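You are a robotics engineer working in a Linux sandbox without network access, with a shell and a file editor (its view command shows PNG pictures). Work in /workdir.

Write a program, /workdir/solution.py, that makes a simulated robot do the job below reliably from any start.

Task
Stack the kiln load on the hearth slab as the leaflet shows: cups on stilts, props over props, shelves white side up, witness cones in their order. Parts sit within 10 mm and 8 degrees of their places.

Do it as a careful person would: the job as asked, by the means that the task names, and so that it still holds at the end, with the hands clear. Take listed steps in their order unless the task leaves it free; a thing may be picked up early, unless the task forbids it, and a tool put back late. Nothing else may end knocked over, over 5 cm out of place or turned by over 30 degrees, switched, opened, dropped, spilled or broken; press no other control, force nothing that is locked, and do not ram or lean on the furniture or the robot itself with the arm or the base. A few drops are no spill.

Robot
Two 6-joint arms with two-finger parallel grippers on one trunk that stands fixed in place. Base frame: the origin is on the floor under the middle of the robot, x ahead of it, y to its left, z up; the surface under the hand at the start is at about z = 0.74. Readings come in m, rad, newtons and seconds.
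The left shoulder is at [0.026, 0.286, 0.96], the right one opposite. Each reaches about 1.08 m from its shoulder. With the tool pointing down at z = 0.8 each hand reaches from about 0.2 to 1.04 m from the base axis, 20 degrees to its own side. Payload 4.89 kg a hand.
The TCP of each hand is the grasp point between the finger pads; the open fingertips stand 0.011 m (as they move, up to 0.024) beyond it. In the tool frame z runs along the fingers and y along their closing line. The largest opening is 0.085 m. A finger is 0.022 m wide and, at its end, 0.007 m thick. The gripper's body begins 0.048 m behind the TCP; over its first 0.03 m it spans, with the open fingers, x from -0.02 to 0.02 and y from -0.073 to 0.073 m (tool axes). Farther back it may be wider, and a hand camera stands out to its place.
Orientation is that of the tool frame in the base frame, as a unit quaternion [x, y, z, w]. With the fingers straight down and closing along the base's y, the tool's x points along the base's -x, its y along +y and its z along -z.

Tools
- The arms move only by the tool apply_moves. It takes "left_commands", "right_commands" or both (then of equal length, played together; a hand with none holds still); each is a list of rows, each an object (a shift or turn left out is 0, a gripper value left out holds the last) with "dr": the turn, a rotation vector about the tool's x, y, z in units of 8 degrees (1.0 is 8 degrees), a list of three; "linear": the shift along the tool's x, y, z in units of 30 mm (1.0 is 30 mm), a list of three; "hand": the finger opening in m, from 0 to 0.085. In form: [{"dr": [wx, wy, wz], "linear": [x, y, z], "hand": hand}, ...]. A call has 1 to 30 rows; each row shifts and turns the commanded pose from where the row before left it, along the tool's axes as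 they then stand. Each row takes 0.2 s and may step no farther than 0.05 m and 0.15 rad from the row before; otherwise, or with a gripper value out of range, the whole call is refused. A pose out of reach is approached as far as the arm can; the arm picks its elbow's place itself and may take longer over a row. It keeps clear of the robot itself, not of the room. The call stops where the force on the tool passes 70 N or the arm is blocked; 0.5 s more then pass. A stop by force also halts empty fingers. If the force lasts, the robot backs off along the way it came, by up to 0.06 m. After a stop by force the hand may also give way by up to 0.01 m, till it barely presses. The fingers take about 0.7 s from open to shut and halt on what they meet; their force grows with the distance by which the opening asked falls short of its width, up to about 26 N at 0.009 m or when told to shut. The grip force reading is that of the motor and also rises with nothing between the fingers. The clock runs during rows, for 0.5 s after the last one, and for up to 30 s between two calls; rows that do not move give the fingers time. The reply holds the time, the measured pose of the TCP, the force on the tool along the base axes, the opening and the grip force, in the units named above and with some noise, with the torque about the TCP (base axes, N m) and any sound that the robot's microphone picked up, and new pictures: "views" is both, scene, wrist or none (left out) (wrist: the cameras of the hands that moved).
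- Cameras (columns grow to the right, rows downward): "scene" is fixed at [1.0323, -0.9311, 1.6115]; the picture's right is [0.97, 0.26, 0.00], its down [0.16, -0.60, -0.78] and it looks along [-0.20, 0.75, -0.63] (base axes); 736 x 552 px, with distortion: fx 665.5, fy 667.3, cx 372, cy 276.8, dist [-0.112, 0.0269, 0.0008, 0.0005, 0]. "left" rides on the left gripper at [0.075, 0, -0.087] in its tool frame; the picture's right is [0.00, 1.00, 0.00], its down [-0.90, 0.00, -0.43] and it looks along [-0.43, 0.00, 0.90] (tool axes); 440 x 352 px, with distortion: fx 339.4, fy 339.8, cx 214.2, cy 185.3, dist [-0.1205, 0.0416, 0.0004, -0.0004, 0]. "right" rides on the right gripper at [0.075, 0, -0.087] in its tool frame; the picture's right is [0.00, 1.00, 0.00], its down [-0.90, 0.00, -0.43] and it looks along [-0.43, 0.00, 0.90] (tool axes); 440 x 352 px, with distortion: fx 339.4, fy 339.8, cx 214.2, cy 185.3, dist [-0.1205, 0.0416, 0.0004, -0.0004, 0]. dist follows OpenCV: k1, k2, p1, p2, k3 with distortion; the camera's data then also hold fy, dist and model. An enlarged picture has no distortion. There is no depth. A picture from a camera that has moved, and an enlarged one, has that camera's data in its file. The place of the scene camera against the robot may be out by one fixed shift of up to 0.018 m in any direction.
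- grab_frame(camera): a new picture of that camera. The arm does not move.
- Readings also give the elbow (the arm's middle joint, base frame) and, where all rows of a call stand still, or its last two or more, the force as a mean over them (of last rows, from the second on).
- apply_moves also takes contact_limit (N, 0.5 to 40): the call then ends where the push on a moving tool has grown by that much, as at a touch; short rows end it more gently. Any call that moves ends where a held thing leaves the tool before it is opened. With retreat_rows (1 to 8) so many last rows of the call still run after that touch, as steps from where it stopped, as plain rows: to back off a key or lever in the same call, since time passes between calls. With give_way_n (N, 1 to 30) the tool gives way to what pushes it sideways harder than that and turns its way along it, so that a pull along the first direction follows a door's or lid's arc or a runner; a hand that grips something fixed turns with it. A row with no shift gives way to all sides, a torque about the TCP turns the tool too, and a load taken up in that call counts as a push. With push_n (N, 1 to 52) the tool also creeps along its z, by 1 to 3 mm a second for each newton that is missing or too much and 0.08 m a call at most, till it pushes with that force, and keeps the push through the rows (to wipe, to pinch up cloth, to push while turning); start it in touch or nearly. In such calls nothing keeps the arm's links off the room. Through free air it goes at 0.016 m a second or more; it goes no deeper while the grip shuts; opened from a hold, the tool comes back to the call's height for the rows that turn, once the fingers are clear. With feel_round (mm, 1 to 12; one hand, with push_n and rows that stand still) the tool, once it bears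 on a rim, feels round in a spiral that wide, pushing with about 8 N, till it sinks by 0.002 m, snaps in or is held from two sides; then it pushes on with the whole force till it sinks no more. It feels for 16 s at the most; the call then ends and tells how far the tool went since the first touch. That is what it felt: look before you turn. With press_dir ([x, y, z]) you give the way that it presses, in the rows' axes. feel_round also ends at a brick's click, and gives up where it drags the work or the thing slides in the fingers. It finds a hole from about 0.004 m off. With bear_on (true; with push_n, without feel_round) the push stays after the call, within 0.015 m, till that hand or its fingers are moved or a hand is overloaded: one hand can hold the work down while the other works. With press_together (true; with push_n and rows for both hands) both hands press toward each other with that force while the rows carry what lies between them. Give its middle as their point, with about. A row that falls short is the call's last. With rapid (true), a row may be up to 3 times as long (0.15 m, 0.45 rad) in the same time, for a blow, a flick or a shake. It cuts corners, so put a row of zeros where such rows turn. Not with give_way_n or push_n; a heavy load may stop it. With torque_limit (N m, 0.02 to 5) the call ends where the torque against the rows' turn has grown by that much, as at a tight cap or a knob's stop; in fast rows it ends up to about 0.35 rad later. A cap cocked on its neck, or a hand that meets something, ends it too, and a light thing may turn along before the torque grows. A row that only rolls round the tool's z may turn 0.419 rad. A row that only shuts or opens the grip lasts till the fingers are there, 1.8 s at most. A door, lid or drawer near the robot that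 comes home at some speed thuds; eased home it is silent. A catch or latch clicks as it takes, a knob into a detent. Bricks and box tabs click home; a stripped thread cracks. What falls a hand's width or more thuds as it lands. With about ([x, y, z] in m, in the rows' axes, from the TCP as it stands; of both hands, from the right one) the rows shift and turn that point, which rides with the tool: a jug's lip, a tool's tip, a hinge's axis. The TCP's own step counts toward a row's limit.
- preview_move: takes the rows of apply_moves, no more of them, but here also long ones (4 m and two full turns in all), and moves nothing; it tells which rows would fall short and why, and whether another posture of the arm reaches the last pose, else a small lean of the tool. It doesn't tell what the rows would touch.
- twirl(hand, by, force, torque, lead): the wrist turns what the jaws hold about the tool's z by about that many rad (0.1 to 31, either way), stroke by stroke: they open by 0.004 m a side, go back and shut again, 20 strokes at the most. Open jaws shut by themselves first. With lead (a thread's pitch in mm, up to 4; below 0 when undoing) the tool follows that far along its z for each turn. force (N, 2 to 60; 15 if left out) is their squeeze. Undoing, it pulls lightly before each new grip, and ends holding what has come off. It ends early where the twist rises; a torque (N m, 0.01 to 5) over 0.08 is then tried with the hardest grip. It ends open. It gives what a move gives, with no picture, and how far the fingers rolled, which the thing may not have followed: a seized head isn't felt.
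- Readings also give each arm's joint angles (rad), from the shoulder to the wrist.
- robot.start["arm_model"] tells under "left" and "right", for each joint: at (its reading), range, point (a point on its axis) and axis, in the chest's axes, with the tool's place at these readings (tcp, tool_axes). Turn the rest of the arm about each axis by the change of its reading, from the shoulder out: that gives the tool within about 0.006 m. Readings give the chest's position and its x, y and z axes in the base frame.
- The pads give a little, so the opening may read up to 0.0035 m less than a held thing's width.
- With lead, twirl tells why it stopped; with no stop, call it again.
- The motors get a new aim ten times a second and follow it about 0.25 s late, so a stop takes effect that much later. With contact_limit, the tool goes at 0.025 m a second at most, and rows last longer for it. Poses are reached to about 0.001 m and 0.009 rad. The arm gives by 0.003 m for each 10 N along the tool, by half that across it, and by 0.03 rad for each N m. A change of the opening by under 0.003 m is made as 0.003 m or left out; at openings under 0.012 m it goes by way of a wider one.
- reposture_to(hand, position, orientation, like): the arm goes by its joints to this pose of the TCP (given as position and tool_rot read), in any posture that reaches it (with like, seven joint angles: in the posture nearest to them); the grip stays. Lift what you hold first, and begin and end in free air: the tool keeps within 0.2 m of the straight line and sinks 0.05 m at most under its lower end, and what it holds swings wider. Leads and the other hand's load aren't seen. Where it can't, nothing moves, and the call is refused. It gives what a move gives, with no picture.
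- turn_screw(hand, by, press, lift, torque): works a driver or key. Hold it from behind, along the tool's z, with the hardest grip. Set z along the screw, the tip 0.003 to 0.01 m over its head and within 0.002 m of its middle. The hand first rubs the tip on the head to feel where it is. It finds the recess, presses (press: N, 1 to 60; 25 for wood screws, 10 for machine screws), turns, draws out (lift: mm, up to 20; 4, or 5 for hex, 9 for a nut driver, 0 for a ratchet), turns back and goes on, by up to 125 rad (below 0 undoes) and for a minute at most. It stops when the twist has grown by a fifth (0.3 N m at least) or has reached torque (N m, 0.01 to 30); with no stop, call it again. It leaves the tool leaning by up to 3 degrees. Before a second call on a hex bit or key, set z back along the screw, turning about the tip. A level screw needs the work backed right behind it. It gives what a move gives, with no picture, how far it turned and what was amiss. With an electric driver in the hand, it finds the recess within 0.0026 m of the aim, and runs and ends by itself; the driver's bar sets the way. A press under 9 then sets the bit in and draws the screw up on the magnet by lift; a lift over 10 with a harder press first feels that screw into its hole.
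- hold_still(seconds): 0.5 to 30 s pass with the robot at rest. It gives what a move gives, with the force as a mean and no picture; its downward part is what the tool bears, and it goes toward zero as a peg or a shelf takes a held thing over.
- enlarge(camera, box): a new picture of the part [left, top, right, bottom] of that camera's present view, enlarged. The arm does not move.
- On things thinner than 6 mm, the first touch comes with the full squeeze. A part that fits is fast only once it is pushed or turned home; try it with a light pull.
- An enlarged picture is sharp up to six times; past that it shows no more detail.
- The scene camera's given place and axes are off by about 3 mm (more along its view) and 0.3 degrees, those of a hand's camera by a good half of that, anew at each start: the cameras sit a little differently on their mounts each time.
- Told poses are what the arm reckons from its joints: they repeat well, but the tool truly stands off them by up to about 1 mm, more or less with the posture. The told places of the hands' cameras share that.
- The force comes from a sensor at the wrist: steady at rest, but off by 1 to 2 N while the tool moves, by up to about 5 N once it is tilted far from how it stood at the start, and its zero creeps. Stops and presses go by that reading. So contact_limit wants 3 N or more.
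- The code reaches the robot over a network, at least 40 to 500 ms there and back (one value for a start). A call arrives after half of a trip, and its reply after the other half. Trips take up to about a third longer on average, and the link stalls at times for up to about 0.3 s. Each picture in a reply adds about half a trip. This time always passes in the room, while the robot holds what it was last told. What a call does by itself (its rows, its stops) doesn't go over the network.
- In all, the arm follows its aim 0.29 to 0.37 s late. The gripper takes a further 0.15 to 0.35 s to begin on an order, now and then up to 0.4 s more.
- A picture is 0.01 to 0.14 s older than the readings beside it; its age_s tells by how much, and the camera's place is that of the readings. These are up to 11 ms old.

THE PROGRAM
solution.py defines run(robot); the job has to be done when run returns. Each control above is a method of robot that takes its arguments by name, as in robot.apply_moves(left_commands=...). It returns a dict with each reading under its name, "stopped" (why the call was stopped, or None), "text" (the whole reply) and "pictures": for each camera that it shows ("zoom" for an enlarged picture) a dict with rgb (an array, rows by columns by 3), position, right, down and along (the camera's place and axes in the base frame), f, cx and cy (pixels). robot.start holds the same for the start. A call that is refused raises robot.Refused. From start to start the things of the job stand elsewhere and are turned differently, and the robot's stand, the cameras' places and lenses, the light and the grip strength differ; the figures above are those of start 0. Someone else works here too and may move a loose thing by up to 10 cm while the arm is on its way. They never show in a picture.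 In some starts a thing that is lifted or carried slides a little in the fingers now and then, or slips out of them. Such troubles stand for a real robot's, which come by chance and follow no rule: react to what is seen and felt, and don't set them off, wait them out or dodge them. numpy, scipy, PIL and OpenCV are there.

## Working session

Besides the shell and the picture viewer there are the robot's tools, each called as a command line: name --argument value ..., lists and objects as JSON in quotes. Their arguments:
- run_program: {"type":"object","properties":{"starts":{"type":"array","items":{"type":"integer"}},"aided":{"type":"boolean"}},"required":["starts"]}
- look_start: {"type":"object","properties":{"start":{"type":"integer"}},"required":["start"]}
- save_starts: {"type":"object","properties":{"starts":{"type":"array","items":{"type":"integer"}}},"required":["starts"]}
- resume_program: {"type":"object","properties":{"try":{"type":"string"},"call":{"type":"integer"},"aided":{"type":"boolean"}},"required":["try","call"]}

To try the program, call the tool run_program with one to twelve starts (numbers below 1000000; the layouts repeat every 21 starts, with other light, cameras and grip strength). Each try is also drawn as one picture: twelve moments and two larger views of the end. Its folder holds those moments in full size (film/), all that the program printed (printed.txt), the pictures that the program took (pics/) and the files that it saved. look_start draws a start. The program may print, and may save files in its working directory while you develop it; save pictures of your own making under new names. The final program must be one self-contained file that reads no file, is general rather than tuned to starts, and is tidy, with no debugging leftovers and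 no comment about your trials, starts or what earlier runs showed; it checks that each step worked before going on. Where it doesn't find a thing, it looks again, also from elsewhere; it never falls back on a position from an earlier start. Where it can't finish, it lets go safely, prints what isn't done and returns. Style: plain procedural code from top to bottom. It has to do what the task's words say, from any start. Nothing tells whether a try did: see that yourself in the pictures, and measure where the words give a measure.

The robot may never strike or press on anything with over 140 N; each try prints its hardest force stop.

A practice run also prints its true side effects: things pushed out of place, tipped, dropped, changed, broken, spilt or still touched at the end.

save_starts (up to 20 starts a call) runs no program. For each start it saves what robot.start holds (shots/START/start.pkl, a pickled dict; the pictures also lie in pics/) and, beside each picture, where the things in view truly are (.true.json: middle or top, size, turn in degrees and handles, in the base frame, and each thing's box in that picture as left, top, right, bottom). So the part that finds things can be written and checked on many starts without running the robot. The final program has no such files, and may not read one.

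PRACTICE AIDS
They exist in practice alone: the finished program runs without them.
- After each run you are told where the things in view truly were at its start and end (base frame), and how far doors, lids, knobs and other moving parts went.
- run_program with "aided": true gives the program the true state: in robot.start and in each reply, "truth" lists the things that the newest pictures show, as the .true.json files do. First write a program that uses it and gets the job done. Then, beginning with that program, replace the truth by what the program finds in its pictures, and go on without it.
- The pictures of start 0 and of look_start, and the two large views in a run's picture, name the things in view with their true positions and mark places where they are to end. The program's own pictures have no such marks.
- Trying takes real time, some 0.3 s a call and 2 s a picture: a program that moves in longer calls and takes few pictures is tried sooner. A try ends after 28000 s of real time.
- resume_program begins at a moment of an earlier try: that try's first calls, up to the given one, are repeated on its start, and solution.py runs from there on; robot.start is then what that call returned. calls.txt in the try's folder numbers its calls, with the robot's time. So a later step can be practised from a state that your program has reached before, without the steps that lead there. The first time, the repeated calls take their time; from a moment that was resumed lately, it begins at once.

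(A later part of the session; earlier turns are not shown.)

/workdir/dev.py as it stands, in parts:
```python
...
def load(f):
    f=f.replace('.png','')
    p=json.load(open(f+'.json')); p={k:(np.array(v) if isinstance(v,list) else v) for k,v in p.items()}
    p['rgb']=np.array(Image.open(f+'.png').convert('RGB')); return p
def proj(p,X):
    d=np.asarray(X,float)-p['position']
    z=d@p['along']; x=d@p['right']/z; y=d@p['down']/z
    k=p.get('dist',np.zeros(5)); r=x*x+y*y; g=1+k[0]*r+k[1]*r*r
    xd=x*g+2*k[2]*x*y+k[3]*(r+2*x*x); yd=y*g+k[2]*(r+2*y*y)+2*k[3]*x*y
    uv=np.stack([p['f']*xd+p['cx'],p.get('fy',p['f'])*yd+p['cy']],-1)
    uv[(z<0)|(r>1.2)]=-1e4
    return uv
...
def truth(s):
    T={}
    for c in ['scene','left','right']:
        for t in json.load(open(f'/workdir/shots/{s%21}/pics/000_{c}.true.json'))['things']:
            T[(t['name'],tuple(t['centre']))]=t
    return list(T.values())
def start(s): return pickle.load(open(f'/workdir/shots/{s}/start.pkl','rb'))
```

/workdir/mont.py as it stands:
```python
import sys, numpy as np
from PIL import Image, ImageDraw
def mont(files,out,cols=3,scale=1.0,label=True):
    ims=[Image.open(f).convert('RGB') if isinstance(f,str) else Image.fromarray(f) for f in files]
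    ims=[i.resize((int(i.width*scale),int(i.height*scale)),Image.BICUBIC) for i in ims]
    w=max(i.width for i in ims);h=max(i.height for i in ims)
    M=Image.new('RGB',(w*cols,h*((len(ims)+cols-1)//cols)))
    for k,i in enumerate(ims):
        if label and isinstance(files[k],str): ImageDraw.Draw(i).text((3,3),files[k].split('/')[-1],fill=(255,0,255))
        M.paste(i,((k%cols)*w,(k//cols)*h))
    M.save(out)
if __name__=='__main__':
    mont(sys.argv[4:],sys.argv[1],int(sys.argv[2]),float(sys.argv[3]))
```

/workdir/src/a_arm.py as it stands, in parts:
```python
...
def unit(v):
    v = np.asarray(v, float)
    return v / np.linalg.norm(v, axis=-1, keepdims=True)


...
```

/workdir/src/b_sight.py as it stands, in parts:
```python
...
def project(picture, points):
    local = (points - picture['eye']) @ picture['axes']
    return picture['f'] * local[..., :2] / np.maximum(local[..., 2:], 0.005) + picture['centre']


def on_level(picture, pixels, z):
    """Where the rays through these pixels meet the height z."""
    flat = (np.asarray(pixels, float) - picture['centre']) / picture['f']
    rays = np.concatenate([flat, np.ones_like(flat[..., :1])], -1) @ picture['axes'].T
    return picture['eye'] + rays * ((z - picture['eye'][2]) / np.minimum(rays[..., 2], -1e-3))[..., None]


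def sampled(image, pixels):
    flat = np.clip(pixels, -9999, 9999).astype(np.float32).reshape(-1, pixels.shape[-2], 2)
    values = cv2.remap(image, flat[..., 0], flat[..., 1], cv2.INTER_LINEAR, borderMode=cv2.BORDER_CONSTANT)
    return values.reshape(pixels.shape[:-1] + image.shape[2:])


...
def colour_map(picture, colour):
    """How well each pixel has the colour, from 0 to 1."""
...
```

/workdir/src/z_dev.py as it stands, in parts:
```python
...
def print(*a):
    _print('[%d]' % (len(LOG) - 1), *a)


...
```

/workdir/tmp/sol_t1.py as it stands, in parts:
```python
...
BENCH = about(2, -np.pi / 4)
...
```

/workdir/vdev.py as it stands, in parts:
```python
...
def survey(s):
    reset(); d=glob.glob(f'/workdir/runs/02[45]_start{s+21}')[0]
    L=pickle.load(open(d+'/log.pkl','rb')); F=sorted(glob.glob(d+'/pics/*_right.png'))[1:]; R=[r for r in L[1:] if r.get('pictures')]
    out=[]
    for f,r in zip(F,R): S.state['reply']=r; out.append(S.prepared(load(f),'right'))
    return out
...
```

```bash
cd /workdir; cat src/f_look.py src/g_do.py src/z_dev.py
```

```text
# ---------------------------------------------------------------- getting about and looking

# What the first pictures look at (bench frame), from how far, how steeply, and toward which heading.
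SURVEY = [((0.85, 0.42, 0.74), 0.48, 65, 30), ((0.89, 0.66, 0.83), 0.42, 50, 45), ((0.8, 0.66, 0.83), 0.42, 60, 15),
          ((0.55, 0.78, 0.87), 0.58, 42, 45), ((0.56, 0.66, 0.74), 0.42, 70, 45), ((0.29, 0.69, 0.74), 0.45, 65, 60),
          ((0.3, 0.45, 0.74), 0.48, 70, 45), ((0.55, 0.4, 0.74), 0.48, 70, 45)]


def hand_balls(hand, width=0.0):
    """Balls that cover a hand, opened at least this wide, and what it holds."""
    balls = gripper_balls(max(width, opening(hand)))
    return np.concatenate([balls, held_balls(*state['held'][hand])]) if hand in state['held'] else balls


def travel(hand, q, width=None, **options):
    """Takes an arm to these joint angles by a free way, and sets its opening to the width."""
    way = find_way(hand, joints(hand), q, hand_balls(hand, width or 0.0), obstacles(hand))
    if way is None:
        raise RuntimeError('the %s arm has no free way' % hand)
    return checked(follow(hand, way, 0.7 if hand in state['held'] else 1.0, width, **options))


def checked(reply):
    if reply['stopped']:
        raise RuntimeError('a move was stopped: %s' % reply['stopped'])
    return reply


def park(hand):
    if np.abs(joints(hand) - TUCKED).max() > 0.05:
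        travel(hand, TUCKED)


def picture_of(hand):
    """The view of a hand's camera, from the last reply if that has one."""
    if hand not in state['reply'].get('pictures', {}):
        noted(state['robot'].grab_frame(camera=hand))
    return prepared(state['reply']['pictures'][hand], hand)


def enlarged(hand, points):
    """A new, enlarged picture of the part of a hand's view that shows these points."""
    lens = state['lens'][hand]
    pixels = project(lens, carried(*lens['tool'], carried(*inverted(*pose(hand)), points))) - BORDER
    half = FRAME / 2 * np.clip(((1.1 * np.ptp(pixels, axis=0) + 24) / FRAME).max(), 0.17, 0.99)
    middle = np.clip((pixels.min(0) + pixels.max(0)) / 2, half, FRAME - half)
    reply = state['robot'].enlarge(camera=hand, box=[int(v) for v in np.r_[middle - half, middle + half]])
    return prepared(reply['pictures']['zoom'], hand)


def viewpoints(hand, target, away, slope, bearing, but=()):
    """Joint angles from which the hand's camera sees the target, about that steeply and toward that heading."""
    yaw, tilt = (a.ravel() for a in np.meshgrid(np.radians(np.arange(0, 360, 15)), np.radians(np.arange(-50, 41, 5))))
    R = pointing(yaw, tilt)
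    sight = R @ about(1, 0.08 - CAMERA_LEAN) @ UP
    q, ok = inverse(hand, target - away * sight - R @ CAMERA_PLACE, R)
    ok &= (q[:, 2] > 0.35) & ~hidden(target, target - away * sight, thing_bodies(but))
    wanted = about(2, np.radians(bearing)) @ about(1, np.radians(90 + slope)) @ UP
    cost = 3 * np.linalg.norm(sight - wanted, axis=1) + 0.5 * np.abs(wrap(yaw - np.radians(bearing)))
    bodies = obstacles(hand)
    for k in np.argsort(cost):
        if ok[k] and arm_gap(hand, q[k], gripper_balls(WIDEST), bodies) > 0.03:
            yield q[k]


def view(hand, target, away, slope, bearing, but=KINDS):
    """Takes the hand's camera to where it sees the target. Gives a list of that one picture, or an empty one."""
    for q in islice(viewpoints(hand, target, away, slope, bearing, but), 6):
        if find_way(hand, joints(hand), q, gripper_balls(WIDEST), obstacles(hand)):
            travel(hand, q, WIDEST, views='wrist')
            return [picture_of(hand)]
    return []


def survey(shift=(0.0, 0.0, 0.0), swing=0):
    """Pictures from all over the table."""
    park('left')
    return [picture for target, away, slope, bearing in SURVEY
            for picture in view('right', BENCH @ np.add(target, shift), away, slope, bearing + swing)]


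def get_to_know():
    """Finds the things on the table and how the cameras sit. Till then the arms keep high above it."""
    low = solid(BENCH @ [0.6, 0.53, 0.76], BENCH, [0.48, 0.41, 0.06])
    state['clutter'] = [low, solid(BENCH @ [0.62, 0.82, 0.88], BENCH, [0.3, 0.12, 0.16]),
                        solid(BENCH @ [0.85, 0.62, 0.82], BENCH, [0.15, 0.2, 0.1])]
    pictures = survey()
    find_fixtures(pictures)
    state['clutter'] = [low]
    for hand in HANDS[::-1]:
        park(other(hand))
        middle = state['places']['slab'][0] + 0.03 * UP
        close = [picture for bearing in (20, 110, 200, -70) for picture in view(hand, middle, 0.3, 65, bearing)]
        state['places']['slab'] = calibrate(hand, close)
    for picture in pictures:
        remount(picture)
    refit_fixtures(pictures)
    find_parts(pictures + close)
    map_clutter(pictures + close)


# ---------------------------------------------------------------- taking and setting down

IN_HAND = np.array([0.006, 0.0005, 0.006, 0.005, 0.15, 0.005])
# The arm's joints on either side of the wrist's stretched-out posture, with the fingers level and to the left.
CROSSING = np.array([0.0, 0.45, 1.5, 1.95 - np.pi / 2, 0.3, np.pi / 2])


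def backed_off(hand, stance, direction, least, tool, bodies):
    """Joint angles at least that far from a stance, and as far as it takes to be well clear of the bodies."""
    p, R, flipped = stance
    q, ok = inverse(hand, p + np.arange(least, 0.125, 0.01)[:, None] * direction, R, flipped)
    q = q[:max(1, np.argmin(np.r_[ok, False]))]
    return q[np.argmax(np.minimum(arm_gap(hand, q, tool, bodies), 0.018))]


def shift_to(hand, p, R=None, step=0.01, **options):
    return checked(straight(hand, p, R, step, **options))


def set_grip(hand, width):
    return send(hand, [{'hand': float(np.clip(width, 0, WIDEST))}] + [{}] * 4)


def cross(hand):
    """Passes the stretched-out posture of the wrist, which rows cannot."""
    q = CROSSING * [1, 1, 1, 1, np.sign(joints(hand)[4]), np.sign(joints(hand)[5])]
    travel(hand, q)
    q[4] = -q[4]
    p, R = forward(hand, q)[:2]
    checked(noted(state['robot'].reposture_to(hand=hand, position=list(p), like=list(np.insert(q, 2, 0)),
                                              orientation=list(Rotation.from_matrix(R).as_quat()))))


def reach(hand, q, width=None, **options):
    if q[4] * joints(hand)[4] < 0:
        cross(hand)
    return travel(hand, q, width, **options)


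def look_closely(hand, name):
    """Measures where a thing in front of the hand stands. Tells whether it is there."""
    picture, bodies = picture_of(hand), thing_bodies([name])
    p, R = state['places'][name]
    if kind(name) == 'shelf':
        p, R, quality, _ = fit(form_of(name), None, p, R, [picture], np.array([0.004] * 3 + [0.02] * 3), bodies)
    else:
        p, R, quality, _ = settled(name, p, R, [picture], bodies, 0.004)
        if kind(name) in ('cone', 'stilt', 'holder') and quality > 0.3:
            zoom = enlarged(picture, carried(p, R, form_of(name)['rough']))
            p, R, quality, _ = settled(name, p, R, [zoom], bodies, 0.001, every_turn=True)
    print('   look', name, round(quality, 2), (p - state['places'][name][0]) * 1000, np.degrees(turn_vector(R @ state['places'][name][1].T)))
    if quality > 0.4:
        state['places'][name] = (p, R)
    return quality > 0.4


def take(name, plan):
    hand = plan['hand']
    p, R = joined(*state['places'][name], *plan['grasp'])
    shift_to(hand, p - 0.035 * R[:, 2], R)
    shift_to(hand, p, R, 0.005, contact_limit=10)
    width, squeeze = GRIPS[kind(name)][0], GRIPS[kind(name)][3]
    set_grip(hand, width - squeeze)
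    print('   grip', name, opening(hand), reading(hand, 'grip_force'), (pose(hand)[0] - p) * 1000)
    if opening(hand) < width - 0.004:
        raise RuntimeError('the fingers missed the ' + name)
    state['held'][hand] = (name, *joined(*inverted(*pose(hand)), *state['places'].pop(name)))
    q = backed_off(hand, (p, R, plan['take'][2]), UP, 0.02, hand_balls(hand), obstacles(hand))
    shift_to(hand, forward(hand, q)[0], R)


def look_at_held(hand):
    """Measures how the thing sits in the fingers."""
    name, *grip = state['held'][hand]
    tool = pose(hand)
    p, R = joined(*tool, *grip)
    if kind(name) == 'shelf':
        pictures = view(other(hand), p, 0.36, 55, -10, ())
        slack = np.array([0.01, 0.002, 0.01, 0.05, 0.15, 0.05])
    else:
        picture = picture_of(hand)
        pictures, slack = [dict(picture, free=picture['inside'])], IN_HAND
    p, R, quality, _ = fit(form_of(name), KINDS[name][1], p, R, pictures, slack, (), 0.004, tool[1])
    new = joined(*inverted(*tool), p, R)
    print('   held', name, round(quality, 2), (new[0] - grip[0]) * 1000, np.degrees(turn_vector(new[1] @ grip[1].T)), reading(hand, 'force'), reading(hand, 'ft_torque'))
    if quality > 0.4:
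        state['held'][hand] = (name, *new)


def stance_for(hand, goal, R):
    """The tool's pose that puts the held thing at the goal, in the turn of it that needs the axes nearest to R."""
    name, *grip = state['held'][hand]
    folds = form_of(name)['folds'] or 360
    turns = goal[1] @ about(2, 2 * np.pi * np.arange(folds) / folds)
    p, axes = joined(goal[0], turns, *inverted(*grip))
    k = np.einsum('nij,ij->n', axes, R).argmax()
    return p[k], axes[k]


def lower(hand, depth):
    """Sinks slowly till the held thing touches. Tells whether it did."""
    down = pose(hand)[1].T @ -UP
    return bool(send(hand, [{'linear': list(down * 0.001 / 0.03)}] * int(depth / 0.001), contact_limit=3)['stopped'])


def let_go(hand):
    name, *grip = state['held'].pop(hand)
    p, R = pose(hand)
    state['places'][name] = joined(p, R, *grip)
    set_grip(hand, open_width(name))
    q = backed_off(hand, (p, R, joints(hand)[4] < 0), -R[:, 2], 0.06, hand_balls(hand), obstacles(hand))
    shift_to(hand, forward(hand, q)[0], R, views='wrist')


def set_down(name, goal, plan):
    hand = plan['hand']
    p, R = stance_for(hand, goal, plan['leave'][1])
    reach(hand, backed_off(hand, (p, R, plan['leave'][2]), UP, 0.025, hand_balls(hand), obstacles(hand)), views='wrist')
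    look_at_held(hand)
    p, R = stance_for(hand, goal, R)
    if kind(name) == 'cone':
        p = p + 0.0095 * UP
    shift_to(hand, p + 0.02 * UP, R)
    shift_to(hand, p + 0.005 * UP, R, 0.004)
    touched = lower(hand, 0.01)
    print('   down', name, touched, (pose(hand)[0] - p) * 1000, reading(hand, 'force'))
    let_go(hand)
    state['places'][name] = (state['places'][name][0] * [1, 1, 0] + goal[0] * UP, about(2, heading(state['places'][name][1][:, 0])))


def carry(name, goal):
    plan = plans(name, goal, state['places'])[0]
    hand = plan['hand']
    print(name, hand, plan['cost'], plan['blockers'], 'tilt', np.degrees(np.arccos(-plan['take'][1][2, 2] * 0.99999)))
    park(other(hand))
    R = plan['take'][1]
    reach(hand, backed_off(hand, plan['take'], -R[:, 2], 0.07, gripper_balls(open_width(name)), obstacles(hand)),
          open_width(name), views='wrist')
    look_closely(hand, name)
    plan = plans(name, goal, state['places'], [hand])[0]
    R = plan['take'][1]
    reach(hand, backed_off(hand, plan['take'], -R[:, 2], 0.07, gripper_balls(open_width(name)), obstacles(hand)))
    take(name, plan)
    set_down(name, goal, plan)
    if kind(name) != 'shelf':
        look_closely(hand, name)
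    p, R = state['places'][name]
    print('   off', (p - goal[0]) @ goal[1] * 1000, np.degrees(heading((goal[1].T @ R)[:, 0])))


def run(robot):
    state.update(robot=robot, places={}, clutter=[], grey={}, held={}, mount={hand: np.zeros(6) for hand in HANDS})
    noted(robot.start)
    get_to_know()
    print(state['mount'], state['places']['slab'])
    for name in LOAD:
        carry(name, goal_of(name))


import pickle, time, copy, traceback
np.set_printoptions(precision=2, suppress=True, linewidth=200)
LOG = []


class Proxy:
    def __init__(self, robot):
        self.robot, self.start, self.Refused = robot, robot.start, robot.Refused
        self.log(robot.start, 'start')

    def log(self, reply, name):
        LOG.append({k: (v if k != 'pictures' else sorted(v)) for k, v in reply.items() if k not in ('arm_model',)})
        LOG[-1]['call'] = name
        LOG[-1]['state'] = copy.deepcopy({k: v for k, v in state.items() if k not in ('robot', 'reply')})
        odd = [l for l in reply.get('text', '').split('\n') if 'leant' in l or 'sound' in l.lower() or 'heard' in l.lower()]
        if odd or reply.get('stopped') and 'contact' not in reply['stopped']:
            print('   !! call', len(LOG) - 1, reply.get('stopped'), odd)

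    def __getattr__(self, name):
        def call(**k):
            reply = getattr(self.robot, name)(**k)
            self.log(reply, name)
            return reply
        return call


_run, _print = run, print


def print(*a):
    _print('[%d]' % (len(LOG) - 1), *a)


def run(robot):
    try:
        _run(Proxy(robot))
    except Exception:
        traceback.print_exc()
    finally:
        pickle.dump(LOG, open('log.pkl', 'wb'))
        print('cpu', round(time.process_time(), 1), 't', LOG[-1].get('t'))
```

```bash
cd /workdir; ls; ls tries 2>/dev/null | head -80; cat dev.py vdev.py; cat tmp/t3.py; ls shots | head -40; ls shots/2 shots/2/pics
```

```text
base0.py
build.sh
calib.py
dev.py
fake.py
kin.py
mk.sh
mont.py
pics
runs
shots
solution.py
src
start0
tmp
vdev.py
import numpy as np, cv2, json, pickle, glob, os
from PIL import Image
from mont import mont
np.set_printoptions(precision=4,suppress=True,linewidth=200)
def load(f):
    f=f.replace('.png','')
    p=json.load(open(f+'.json')); p={k:(np.array(v) if isinstance(v,list) else v) for k,v in p.items()}
    p['rgb']=np.array(Image.open(f+'.png').convert('RGB')); return p
def proj(p,X):
    d=np.asarray(X,float)-p['position']
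    z=d@p['along']; x=d@p['right']/z; y=d@p['down']/z
    k=p.get('dist',np.zeros(5)); r=x*x+y*y; g=1+k[0]*r+k[1]*r*r
    xd=x*g+2*k[2]*x*y+k[3]*(r+2*x*x); yd=y*g+k[2]*(r+2*y*y)+2*k[3]*x*y
    uv=np.stack([p['f']*xd+p['cx'],p.get('fy',p['f'])*yd+p['cy']],-1)
    uv[(z<0)|(r>1.2)]=-1e4
    return uv
def ray(p,u,v):
    K=np.array([[p['f'],0,p['cx']],[0,p.get('fy',p['f']),p['cy']],[0,0,1]])
    x,y=cv2.undistortPoints(np.array([[[u,v]]],float),K,p.get('dist',np.zeros(5)))[0,0]
    return x*p['right']+y*p['down']+p['along']
def bp(p,u,v,z):
    r=ray(p,u,v); return p['position']+r*(z-p['position'][2])/r[2]
def tri(obs):
    A=np.zeros((3,3));b=np.zeros(3)
    for p,u,v in obs:
        r=ray(p,u,v); r/=np.linalg.norm(r); M=np.eye(3)-np.outer(r,r); A+=M; b+=M@p['position']
    return np.linalg.solve(A,b)
def top(p,z=.74,x=(1.3,.1),y=(.65,-.55),res=.003,grid=True):
    X,Y=np.meshgrid(np.arange(x[0],x[1],-res),np.arange(y[0],y[1],-res),indexing='ij')
    uv=proj(p,np.stack([X,Y,X*0+z],-1)).astype(np.float32)
    im=cv2.remap(p['rgb'],uv[...,0],uv[...,1],cv2.INTER_LINEAR)
    if grid:
        for g in np.arange(-1,1.5,.2):
            i=int(round((x[0]-g)/res)); j=int(round((y[0]-g)/res))
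            if 0<=i<im.shape[0]: im[i,::3]=(0,255,255)
            if 0<=j<im.shape[1]: im[::3,j]=(0,255,255)
    return im
def truth(s):
    T={}
    for c in ['scene','left','right']:
        for t in json.load(open(f'/workdir/shots/{s%21}/pics/000_{c}.true.json'))['things']:
            T[(t['name'],tuple(t['centre']))]=t
    return list(T.values())
def start(s): return pickle.load(open(f'/workdir/shots/{s}/start.pkl','rb'))
import sys; sys.path.insert(0,'/workdir')
from dev import *
import solution as S
from scipy.spatial.transform import Rotation
MOUNT=np.array([[0,1,0],[-.9028,0,-.43],[-.43,0,.9028]]).T
def reset(): S.state.update(places={},clutter=[],grey={},mount={h:np.zeros(6) for h in S.HANDS},held={},lens={})
reset()
def pic(f,cam=None,opening=.085):
    r=load(f); c=cam or ('left' if 'left' in f else 'right')
    R=Rotation.from_matrix(np.array([r['right'],r['down'],r['along']]).T@MOUNT.T)
    o=S.other(c); q=np.array([0.3, -0.9, 2.0, 1.1, 1.57, 0.3]); po,Ro=S.forward(o,q)[:2]
    S.state['reply']={c+'_position':r['position']-R.as_matrix()@S.CAMERA_PLACE,c+'_tool_rot':R.as_quat(),c+'_opening':opening,
       o+'_position':po,o+'_tool_rot':Rotation.from_matrix(Ro).as_quat(),o+'_opening':.085,o+'_joint angles':np.insert(q,2,0)}
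    return S.prepared(r,c)
def logged(d,n,cam):
    """picture of call n in a recorded try"""
    L=pickle.load(open(d+'/log.pkl','rb')); S.state['reply']=L[n]
    f=glob.glob(f'{d}/pics/{n:03d}_*.png'); f=[x for x in f if cam in x or 'zoom' in x][0]
    return S.prepared(load(f),cam)
def draw(P,form,p,R,k=2,im=None,col=(0,255,255)):
    if im is None: im=cv2.resize(P['rgb'].astype(np.uint8),None,fx=k,fy=k,interpolation=cv2.INTER_CUBIC)
    pts,n,o=S.edge_points(form,p,R,P)
    for u,v in (S.project(P,S.carried(p,R,pts))+.5)*k-.5:
        if abs(u)<1e4 and abs(v)<1e4: cv2.circle(im,(int(round(u)),int(round(v))),1 if k>1.5 else 0,col,-1)
    return im
def overlay(P,k=1,places=None):
    im=None
    for n,(p,R) in (places or S.state['places']).items(): im=draw(P,S.form_of(n),p,R,k,im)
    for b in S.state['clutter']:
        uv=(S.project(P,S.carried(b['centre'],b['R'],S.oblong(*b['half'][:2],-b['half'][2])))+.5)*k
        if np.abs(uv).max()<3000: cv2.polylines(im,[uv.astype(np.int32)],True,(255,0,255),1)
    return im
def yaw(R): return np.degrees(np.arctan2(R[1,0],R[0,0]))
def old_survey(s):
    d=glob.glob(f'/workdir/runs/0[01][09]_start{s}')[0]
    return [pic(f) for f in sorted(glob.glob(d+'/pics/*.png')) if 'scene' not in f and '000_' not in f]
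TN={'slab':'hearth slab','tall prop':'tall kiln prop','short prop':'short kiln prop','stilt':'kiln stilt','cup':'chalky espresso cup','shelf':'kiln shelf','holder':'cone holder','cone':'witness cone'}
def terr(s,kind,p,R):
    c=p+R[:,2]*S.SHAPES[kind]['height']/2
    T=[t for t in truth(s) if t['name']==TN.get(kind)]
    if not T: return None
    t=min(T,key=lambda t:np.linalg.norm(c-t['centre'])); f=S.SHAPES[kind]['folds']
    y=yaw(R) if kind!='shelf' else np.degrees(S.heading(R[:,2]))
    return np.linalg.norm((c-t['centre'])[:2])*1000, (S.wrap(y-t['yaw'],360/(f if kind!='shelf' else 1)) if f else 0)
def recorded(d,upto=999):
    """all whole pictures of a recorded try, in order"""
    L=pickle.load(open(d+'/log.pkl','rb')); out=[]
    for n,r in enumerate(L[:upto]):
        for cam in r.get('pictures',[]):
            if cam in ('left','right'):
                S.state['reply']=r; out.append(S.prepared(load(f'{d}/pics/{n:03d}_{cam}'),cam))
    return out
def survey(s):
    reset(); d=glob.glob(f'/workdir/runs/02[45]_start{s+21}')[0]
    L=pickle.load(open(d+'/log.pkl','rb')); F=sorted(glob.glob(d+'/pics/*_right.png'))[1:]; R=[r for r in L[1:] if r.get('pictures')]
    out=[]
    for f,r in zip(F,R): S.state['reply']=r; out.append(S.prepared(load(f),'right'))
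    return out
class Run:
    """a recorded try: pictures by call number, with the program's state at that call"""
    def __init__(s,d):
        s.d=glob.glob(f'/workdir/runs/{d}*')[0]; s.L=pickle.load(open(s.d+'/log.pkl','rb'))
        F=sorted(glob.glob(s.d+'/pics/*.png')); nums=sorted({os.path.basename(f).split('_')[0] for f in F},key=int)
        s.num=dict(zip([n for n,r in enumerate(s.L) if r.get('pictures')],nums))
    def at(s,n,later=0):
        import copy
        S.state.update(copy.deepcopy(s.L[min(n+later,len(s.L)-1)]['state']))
        k=n
        while 'right_position' not in s.L[k]: k-=1
        S.state['reply']=s.L[k]
    def pic(s,n,cam=None,later=0):
        s.at(n,later); c=s.L[n]['pictures']; name='zoom' if 'zoom' in c else (cam or c[0])
        raw=load(f'{s.d}/pics/{s.num[n]}_{name}')
        if name=='zoom': cam=min(S.HANDS,key=lambda h:np.linalg.norm(S.pose(h)[0]-raw['position']))
        else: cam=name
        return S.prepared(raw,cam)
from vdev import *
import time
from multiprocessing import Pool
cv2.setNumThreads(1)
def one(s):
    S.state.update(pickle.load(open(f'tmp/world{s}.pkl','rb'))); now=S.state['places']; t=time.time()
    for n in now:
        if S.kind(n) not in('shelf','leaflet'): now[n][0][2]=.74
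    d=lambda n:np.linalg.norm(now[n][0]-now['slab'][0])
    if d('first shelf')>d('second shelf'): now['first shelf'],now['second shelf']=now['second shelf'],now['first shelf']
    o=[]; pl=dict(now); S.print=lambda *a:o.append(' '.join(str(np.round(x,2)) if not isinstance(x,str) and x is not None else str(x) for x in a))
    for n in S.LOAD:
        g=S.goal_of(n); P=S.plans(n,g,pl); tag=n
        if not P or P[0]['cost']>4 or P[0]['blockers']:
            o.append(tag+(':NONE' if not P else ':%.1f %s'%(P[0]['cost'],P[0]['blockers'])))
            for m in (P[0]['blockers'] if P and P[0]['blockers'] else [n]):
                if 'shelf' in m: continue
                try:
                    h=S.halfway_place(m,pl); b=S.plans(m,h,now)[0]; o.append('%s %.1f t%d %s'%(b['hand'],b['cost'],np.degrees(np.arccos(-b['take'][1][2,2]*.9999)),b['blockers'])); now[m]=pl[m]=h
                except RuntimeError as e: o.append('FAIL %s'%(now[m][0]@S.BENCH))
        elif P[0]['hand']=='left': o.append(n+' left')
        pl[n]=g
    return '%2d %.0fs '%(s,time.time()-t)+' | '.join(o)
with Pool(2) as p:
    for o in p.imap(one,range(21)): print(o)
0
1
10
11
12
13
14
15
16
17
18
19
2
20
21
2100
210000
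27
3
4
42
5
6
7
8
9
999999
shots/2:
pics
start.pkl

shots/2/pics:
000_left.json
000_left.png
000_left.true.json
000_right.json
000_right.png
000_right.true.json
000_scene.json
000_scene.png
000_scene.true.json
```

View /workdir/shots/2/pics/000_scene.png

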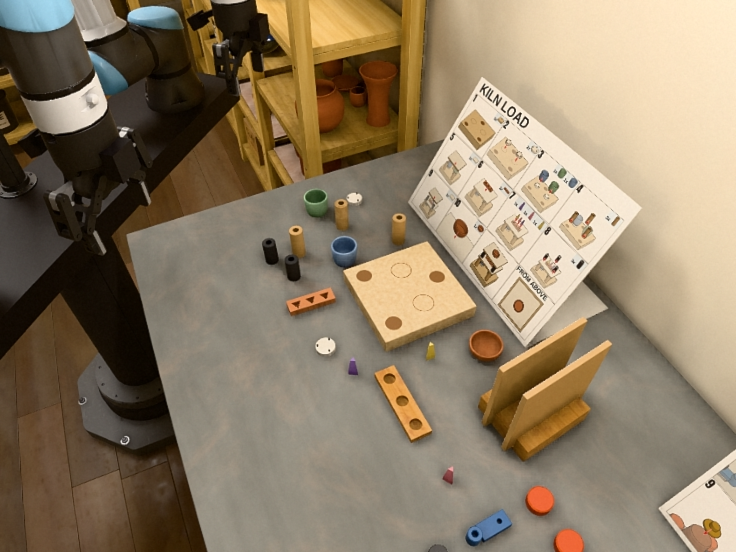

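```bash
cd /workdir; ls runs | tr '\n' ' '; ls pics | head -30; python3 - <<'E'
from vdev import *
for s in (2,4,19,5,16,20,17,18,6):
    print(s)
    for t in truth(s):
        c=np.array(t['centre']); r=np.linalg.norm(c-S.SHOULDER); l=np.linalg.norm(c-S.SHOULDER*[1,-1,1])
        if r>0.98 or 'rack' in t['name'] or 'slab' in t['name']: print('  ',t['name'],c.round(3),(c@S.BENCH).round(3),round(r,3),round(l,3))
E
```

```text
003_start0 004_start0 005_start0 006_start0 008_start0 009_start0 009_start1 009_start10 009_start2 009_start3 009_start4 009_start5 009_start6 009_start7 009_start8 009_start9 010_start11 010_start12 010_start13 010_start14 010_start15 010_start16 010_start17 010_start18 010_start19 010_start20 011_start18 012_start18 013_start0 013_start18 014_start18 014_start39 015_start0 015_start18 016_start18 017_start0 018_start18 019_start19 019_start20 019_start4 019_start5 020_start18 021_start0 022_start0 023_start36 024_start21 024_start22 024_start23 024_start24 024_start25 024_start26 024_start27 024_start28 024_start29 024_start30 024_start31 025_start32 025_start33 025_start34 025_start35 025_start36 025_start37 025_start38 025_start39 025_start40 025_start41 026_start1 2
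   hearth slab [0.81 0.03 0.76] [0.55 0.59 0.76] 0.894 0.867
   kiln shelf [ 1.04 -0.12  0.83] [0.82 0.66 0.83] 1.037 1.128
   kiln shelf [ 1.08 -0.15  0.83] [0.87 0.66 0.83] 1.064 1.175
4
   hearth slab [0.8  0.04 0.76] [0.54 0.6  0.76] 0.898 0.858
   tall kiln prop [0.78 0.44 0.77] [0.24 0.86 0.77] 1.14 0.748
   tall kiln prop [0.8  0.35 0.77] [0.32 0.81 0.77] 1.082 0.764
   tall kiln prop [0.74 0.27 0.77] [0.33 0.72 0.77] 0.99 0.723
   kiln shelf [ 1.03 -0.14  0.83] [0.83 0.63 0.83] 1.019 1.128
   kiln shelf [ 1.04 -0.19  0.83] [0.87 0.61 0.83] 1.02 1.163
19
   hearth slab [0.81 0.04 0.76] [0.54 0.6  0.76] 0.906 0.866
   short kiln prop [0.84 0.38 0.77] [0.33 0.86 0.77] 1.129 0.803
   kiln shelf [ 1.   -0.13  0.83] [0.8  0.62 0.83] 0.996 1.102
   kiln shelf [ 1.04 -0.17  0.83] [0.85 0.62 0.83] 1.02 1.147
5
   hearth slab [0.82 0.07 0.76] [0.53 0.62 0.76] 0.921 0.86
   tall kiln prop [0.75 0.42 0.77] [0.24 0.83 0.77] 1.102 0.717
   kiln shelf [ 0.99 -0.12  0.83] [0.78 0.62 0.83] 0.989 1.083
   kiln shelf [ 1.03 -0.15  0.83] [0.83 0.62 0.83] 1.013 1.13
   witness cone [ 1.03 -0.26  0.76] [0.92 0.54 0.76] 1.006 1.206
16
   hearth slab [0.75 0.01 0.76] [0.53 0.54 0.76] 0.837 0.831
   short kiln prop [0.66 0.37 0.77] [0.21 0.72 0.77] 1.007 0.632
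   tall kiln prop [0.78 0.38 0.77] [0.28 0.81 0.77] 1.088 0.742
   kiln shelf [ 1.03 -0.14  0.83] [0.83 0.63 0.83] 1.02 1.13
   kiln shelf [ 1.06 -0.18  0.83] [0.88 0.62 0.83] 1.033 1.171
20
   hearth slab [0.8  0.04 0.76] [0.54 0.59 0.76] 0.896 0.862
   tall kiln prop [0.76 0.39 0.77] [0.27 0.81 0.77] 1.089 0.729
   kiln shelf [ 1.02 -0.11  0.83] [0.8  0.64 0.83] 1.017 1.105
   kiln shelf [ 1.06 -0.14  0.83] [0.85 0.65 0.83] 1.042 1.152
17
   hearth slab [0.81 0.03 0.76] [0.55 0.59 0.76] 0.895 0.867
   tall kiln prop [0.78 0.36 0.77] [0.3  0.8  0.77] 1.075 0.744
   chalky espresso cup [0.67 0.38 0.76] [0.2  0.75 0.76] 1.031 0.646
   kiln shelf [ 0.98 -0.08  0.83] [0.75 0.63 0.83] 0.987 1.052
   kiln shelf [ 1.   -0.12  0.83] [0.79 0.62 0.83] 0.995 1.093
18
   hearth slab [ 0.85 -0.01  0.76] [0.6  0.6  0.76] 0.914 0.918
   short kiln prop [0.8  0.32 0.77] [0.34 0.8  0.77] 1.067 0.776
   chalky espresso cup [0.68 0.31 0.76] [0.27 0.7  0.76] 0.98 0.664
   kiln shelf [ 1.05 -0.16  0.83] [0.86 0.63 0.83] 1.032 1.158
   kiln shelf [ 1.09 -0.19  0.83] [0.91 0.64 0.83] 1.067 1.207
6
   hearth slab [0.78 0.   0.76] [0.55 0.55 0.76] 0.86 0.856
   tall kiln prop [0.69 0.35 0.77] [0.24 0.73 0.77] 1.008 0.658
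   kiln shelf [ 1.02 -0.11  0.83] [0.8  0.64 0.83] 1.016 1.102
   kiln shelf [ 1.05 -0.15  0.83] [0.84 0.64 0.83] 1.033 1.146
   witness cone [ 1.08 -0.21  0.76] [0.91 0.61 0.76] 1.06 1.214
```

```bash
cd /workdir; python3 - <<'E'
from vdev import *
st=start(0)
for h in ('left','right'):
    for j in st['arm_model'][h]['joints'] if isinstance(st['arm_model'][h],dict) and 'joints' in st['arm_model'][h] else st['arm_model'][h]:
        print(h,j if not isinstance(j,dict) else {k:j[k] for k in ('range',)})
P=survey(2)
print(len(P))
ims=[p['rgb'].astype(np.uint8) for p in P]
mont(ims[:8],'tmp/m.png',4) if False else None
import inspect; print(inspect.getsource(mont))
E
ls runs/019_start19/pics runs/020_start18/pics runs/016_start18/pics | head -120 | tr '\n' ' '
```

```text
left at
left range
left point
left axis
left slides
left tcp
left tool_axes
right at
right range
right point
right axis
right slides
right tcp
right tool_axes
8
def mont(files,out,cols=3,scale=1.0,label=True):
    ims=[Image.open(f).convert('RGB') if isinstance(f,str) else Image.fromarray(f) for f in files]
    ims=[i.resize((int(i.width*scale),int(i.height*scale)),Image.BICUBIC) for i in ims]
    w=max(i.width for i in ims);h=max(i.height for i in ims)
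    M=Image.new('RGB',(w*cols,h*((len(ims)+cols-1)//cols)))
    for k,i in enumerate(ims):
        if label and isinstance(files[k],str): ImageDraw.Draw(i).text((3,3),files[k].split('/')[-1],fill=(255,0,255))
        M.paste(i,((k%cols)*w,(k//cols)*h))
    M.save(out)

runs/016_start18/pics: 000_left.json 000_left.png 000_right.json 000_right.png 000_scene.json 000_scene.png  runs/019_start19/pics: 000_left.json 000_left.png 000_right.json 000_right.png 000_scene.json 000_scene.png  runs/020_start18/pics: 000_left.json 000_left.png 000_right.json 000_right.png 000_scene.json 000_scene.png 001_right.json 001_right.png 002_left.json 002_left.png 004_zoom.json 004_zoom.png 008_zoom.json 008_zoom.png 010_zoom.json 010_zoom.png 013_zoom.json 013_zoom.png 
```

```bash
cd /workdir; python3 - <<'E'
from vdev import *
st=start(0)
for h in ('left','right'):
    print(h, np.array(st['arm_model'][h]['range']).round(2).tolist()); print(np.array(st['arm_model'][h]['point']).round(3).tolist())
P=survey(2)
ims=[p['rgb'].astype(np.uint8) for p in P]
mont(ims[:8],'tmp/m.png',4)
E
```

```text
left [[-2.97, 2.97], [-1.66, 1.95], [0.0, 0.0], [0.03, 2.86], [-1.15, 4.76], [-2.97, 2.97], [-3.05, 3.05]]
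[[0.06, 0.42, 0.0], [0.026, 0.286, 0.0], [0.026, 0.286, 0.0], [0.003, 0.427, 0.421], [0.371, 0.334, 0.324], [0.34, 0.211, 0.324], [0.436, 0.186, 0.224]]
right [[-2.97, 2.97], [-1.66, 1.95], [0.0, 0.0], [0.03, 2.86], [-1.15, 4.76], [-2.97, 2.97], [-3.05, 3.05]]
[[0.06, -0.42, 0.0], [0.042, -0.283, 0.0], [0.042, -0.283, 0.0], [0.127, -0.404, 0.419], [0.503, -0.353, 0.322], [0.486, -0.227, 0.322], [0.586, -0.214, 0.222]]
```

View /workdir/tmp/m.png

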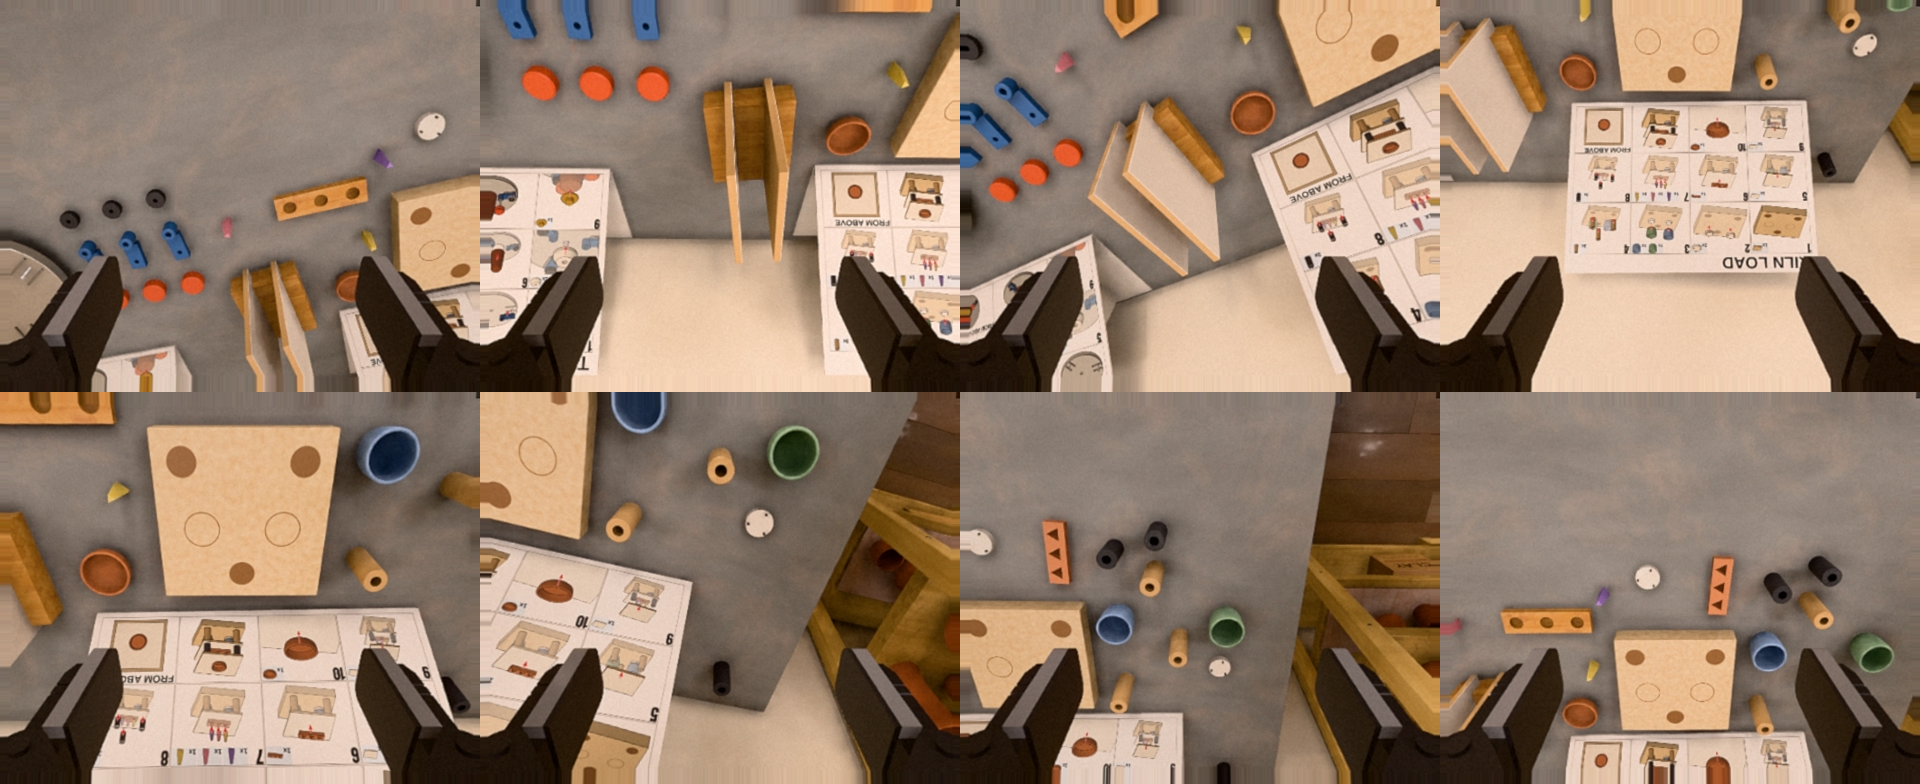

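```bash
cd /workdir; cat > tmp/p1.py <<'E'
from vdev import *
def lines(im,fn,k,a,b,w=0.04):
    for (da,db),col in (((0,0),(0,255,255)),((-w,0),(255,0,255)),((0,w),(0,255,0))):
        X=np.array([[a+da,b+db,z] for z in np.arange(0.0,1.6,0.02)])@S.BENCH.T
        for u,v in (fn(X)+.5)*k-.5:
            if abs(u)<5000 and abs(v)<5000: cv2.circle(im,(int(u),int(v)),1,col,-1)
    return im
out=[]
for s,a in ((2,-0.005),(18,0.045)):
    P=survey(s)
    for p in (P[5],P[6]):
        im=cv2.resize(p['rgb'].astype(np.uint8),None,fx=2,fy=2,interpolation=cv2.INTER_CUBIC)
        out.append(lines(im,lambda X:S.project(p,X),2,a,0.59)[:,400:])
    sc=load(f'shots/{s}/pics/000_scene'); im=cv2.resize(sc['rgb'],None,fx=2,fy=2,interpolation=cv2.INTER_CUBIC)
    out.append(lines(im,lambda X:proj(sc,X),2,a,0.59)[:784,350:910])
mont(out,'tmp/m.png',3)
E
python3 - < tmp/p1.py
```

```text
(no output)
```

View /workdir/tmp/m.png

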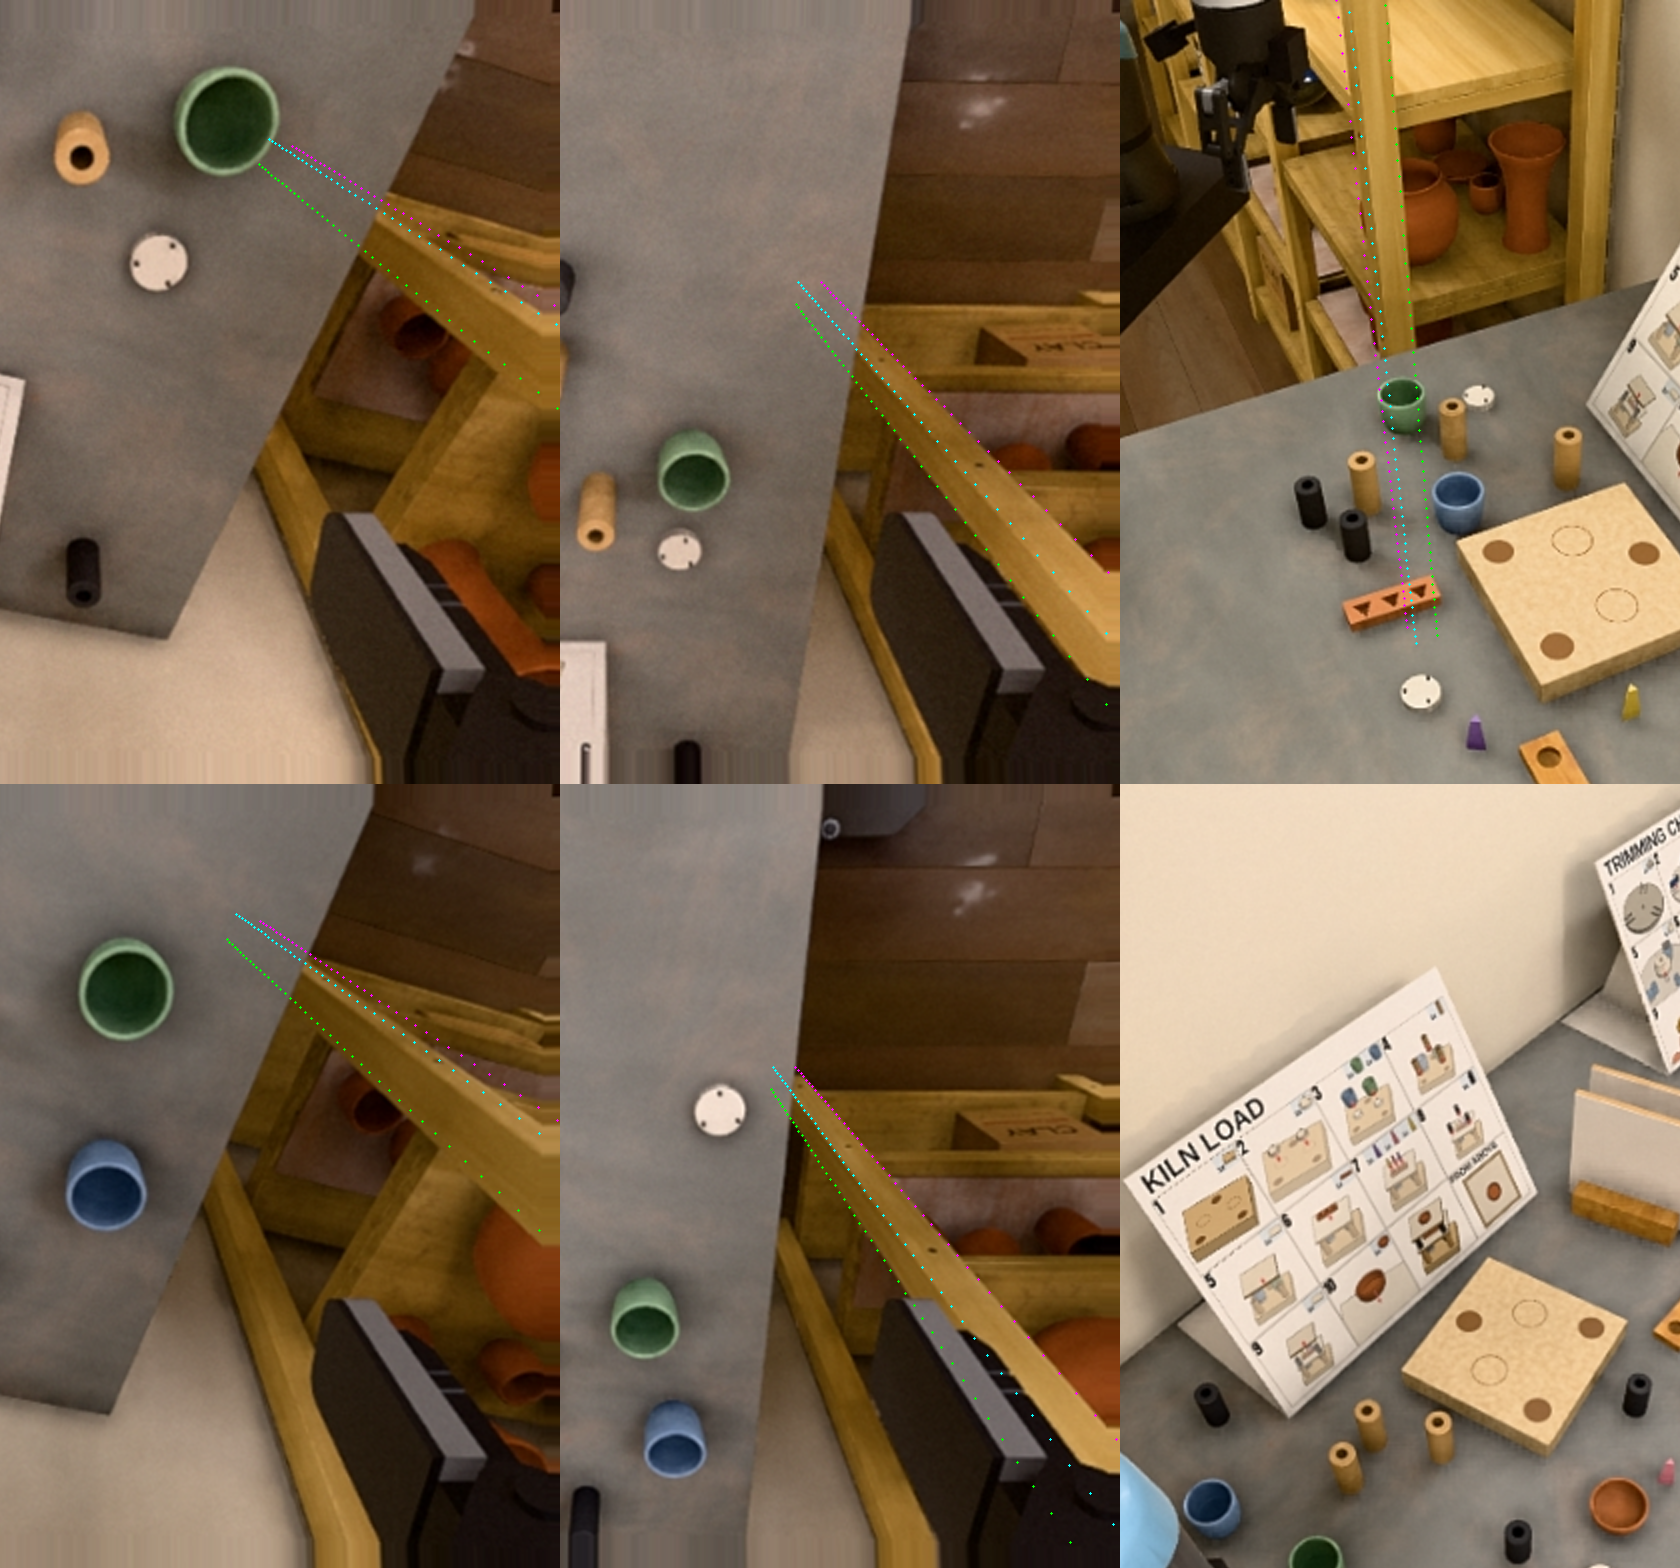

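```bash
cd /workdir; cat > tmp/p2.py <<'E'
from vdev import *
def slope(p,a,b):
    X=np.array([[a,b,z] for z in np.arange(0.6,1.15,0.005)])@S.BENCH.T
    uv=S.project(p,X); t=S.unit(uv[-1]-uv[0]); n=t[::-1]*[1,-1]
    G=S.on_level(p,uv,0.74)@S.BENCH
    ok=(S.sampled(p['free'],uv+2*n)>0)&(S.sampled(p['free'],uv-2*n)>0)
    d=S.sampled(p['tones'],uv+n)-S.sampled(p['tones'],uv-n)
    return (np.linalg.norm(d[ok].mean(0)) if ok.sum()>15 else 0)
for s in (2,4,19,18,5):
    P=survey(s); off=0.05*(s==18)
    A=np.arange(-0.07,0.02,0.001)+off; B=np.arange(0.56,0.65,0.001)
    M=[np.array([[slope(p,a,b) for a in A] for b in B]) for p in (P[5],P[6])]
    im=np.stack([M[0]/M[0].max(),M[1]/M[1].max(),0*M[0]],-1)
    im=cv2.resize((im*255).astype(np.uint8),None,fx=5,fy=5,interpolation=cv2.INTER_NEAREST)
    for k in range(0,90,10): im[k*5,::4]=255; im[::4,k*5]=255
    globals().setdefault('out',[]).append(im)
    # table edge
    aa=np.arange(0.08,0.3,0.001); pts=np.array([[[a,b,0.74] for a in aa] for b in np.arange(0.3,0.85,0.01)])@S.BENCH.T
    for p in (P[5],P[6]):
        uv=S.project(p,pts); f=S.sampled(p['free'],uv); g=S.sampled(S.colour_map(p,'grey'),uv)
        m=(f*g).sum(0)/np.maximum(f.sum(0),1); print(s,aa[np.argmax(m>0.5)].round(3),end=' ')
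    print()
mont(out,'tmp/m.png',3)
E
python3 - < tmp/p2.py
```

```text
2 0.141 2 0.142 
4 0.141 4 0.141 
19 0.141 19 0.14 
18 0.19 18 0.19 
5 0.14 5 0.141 
```

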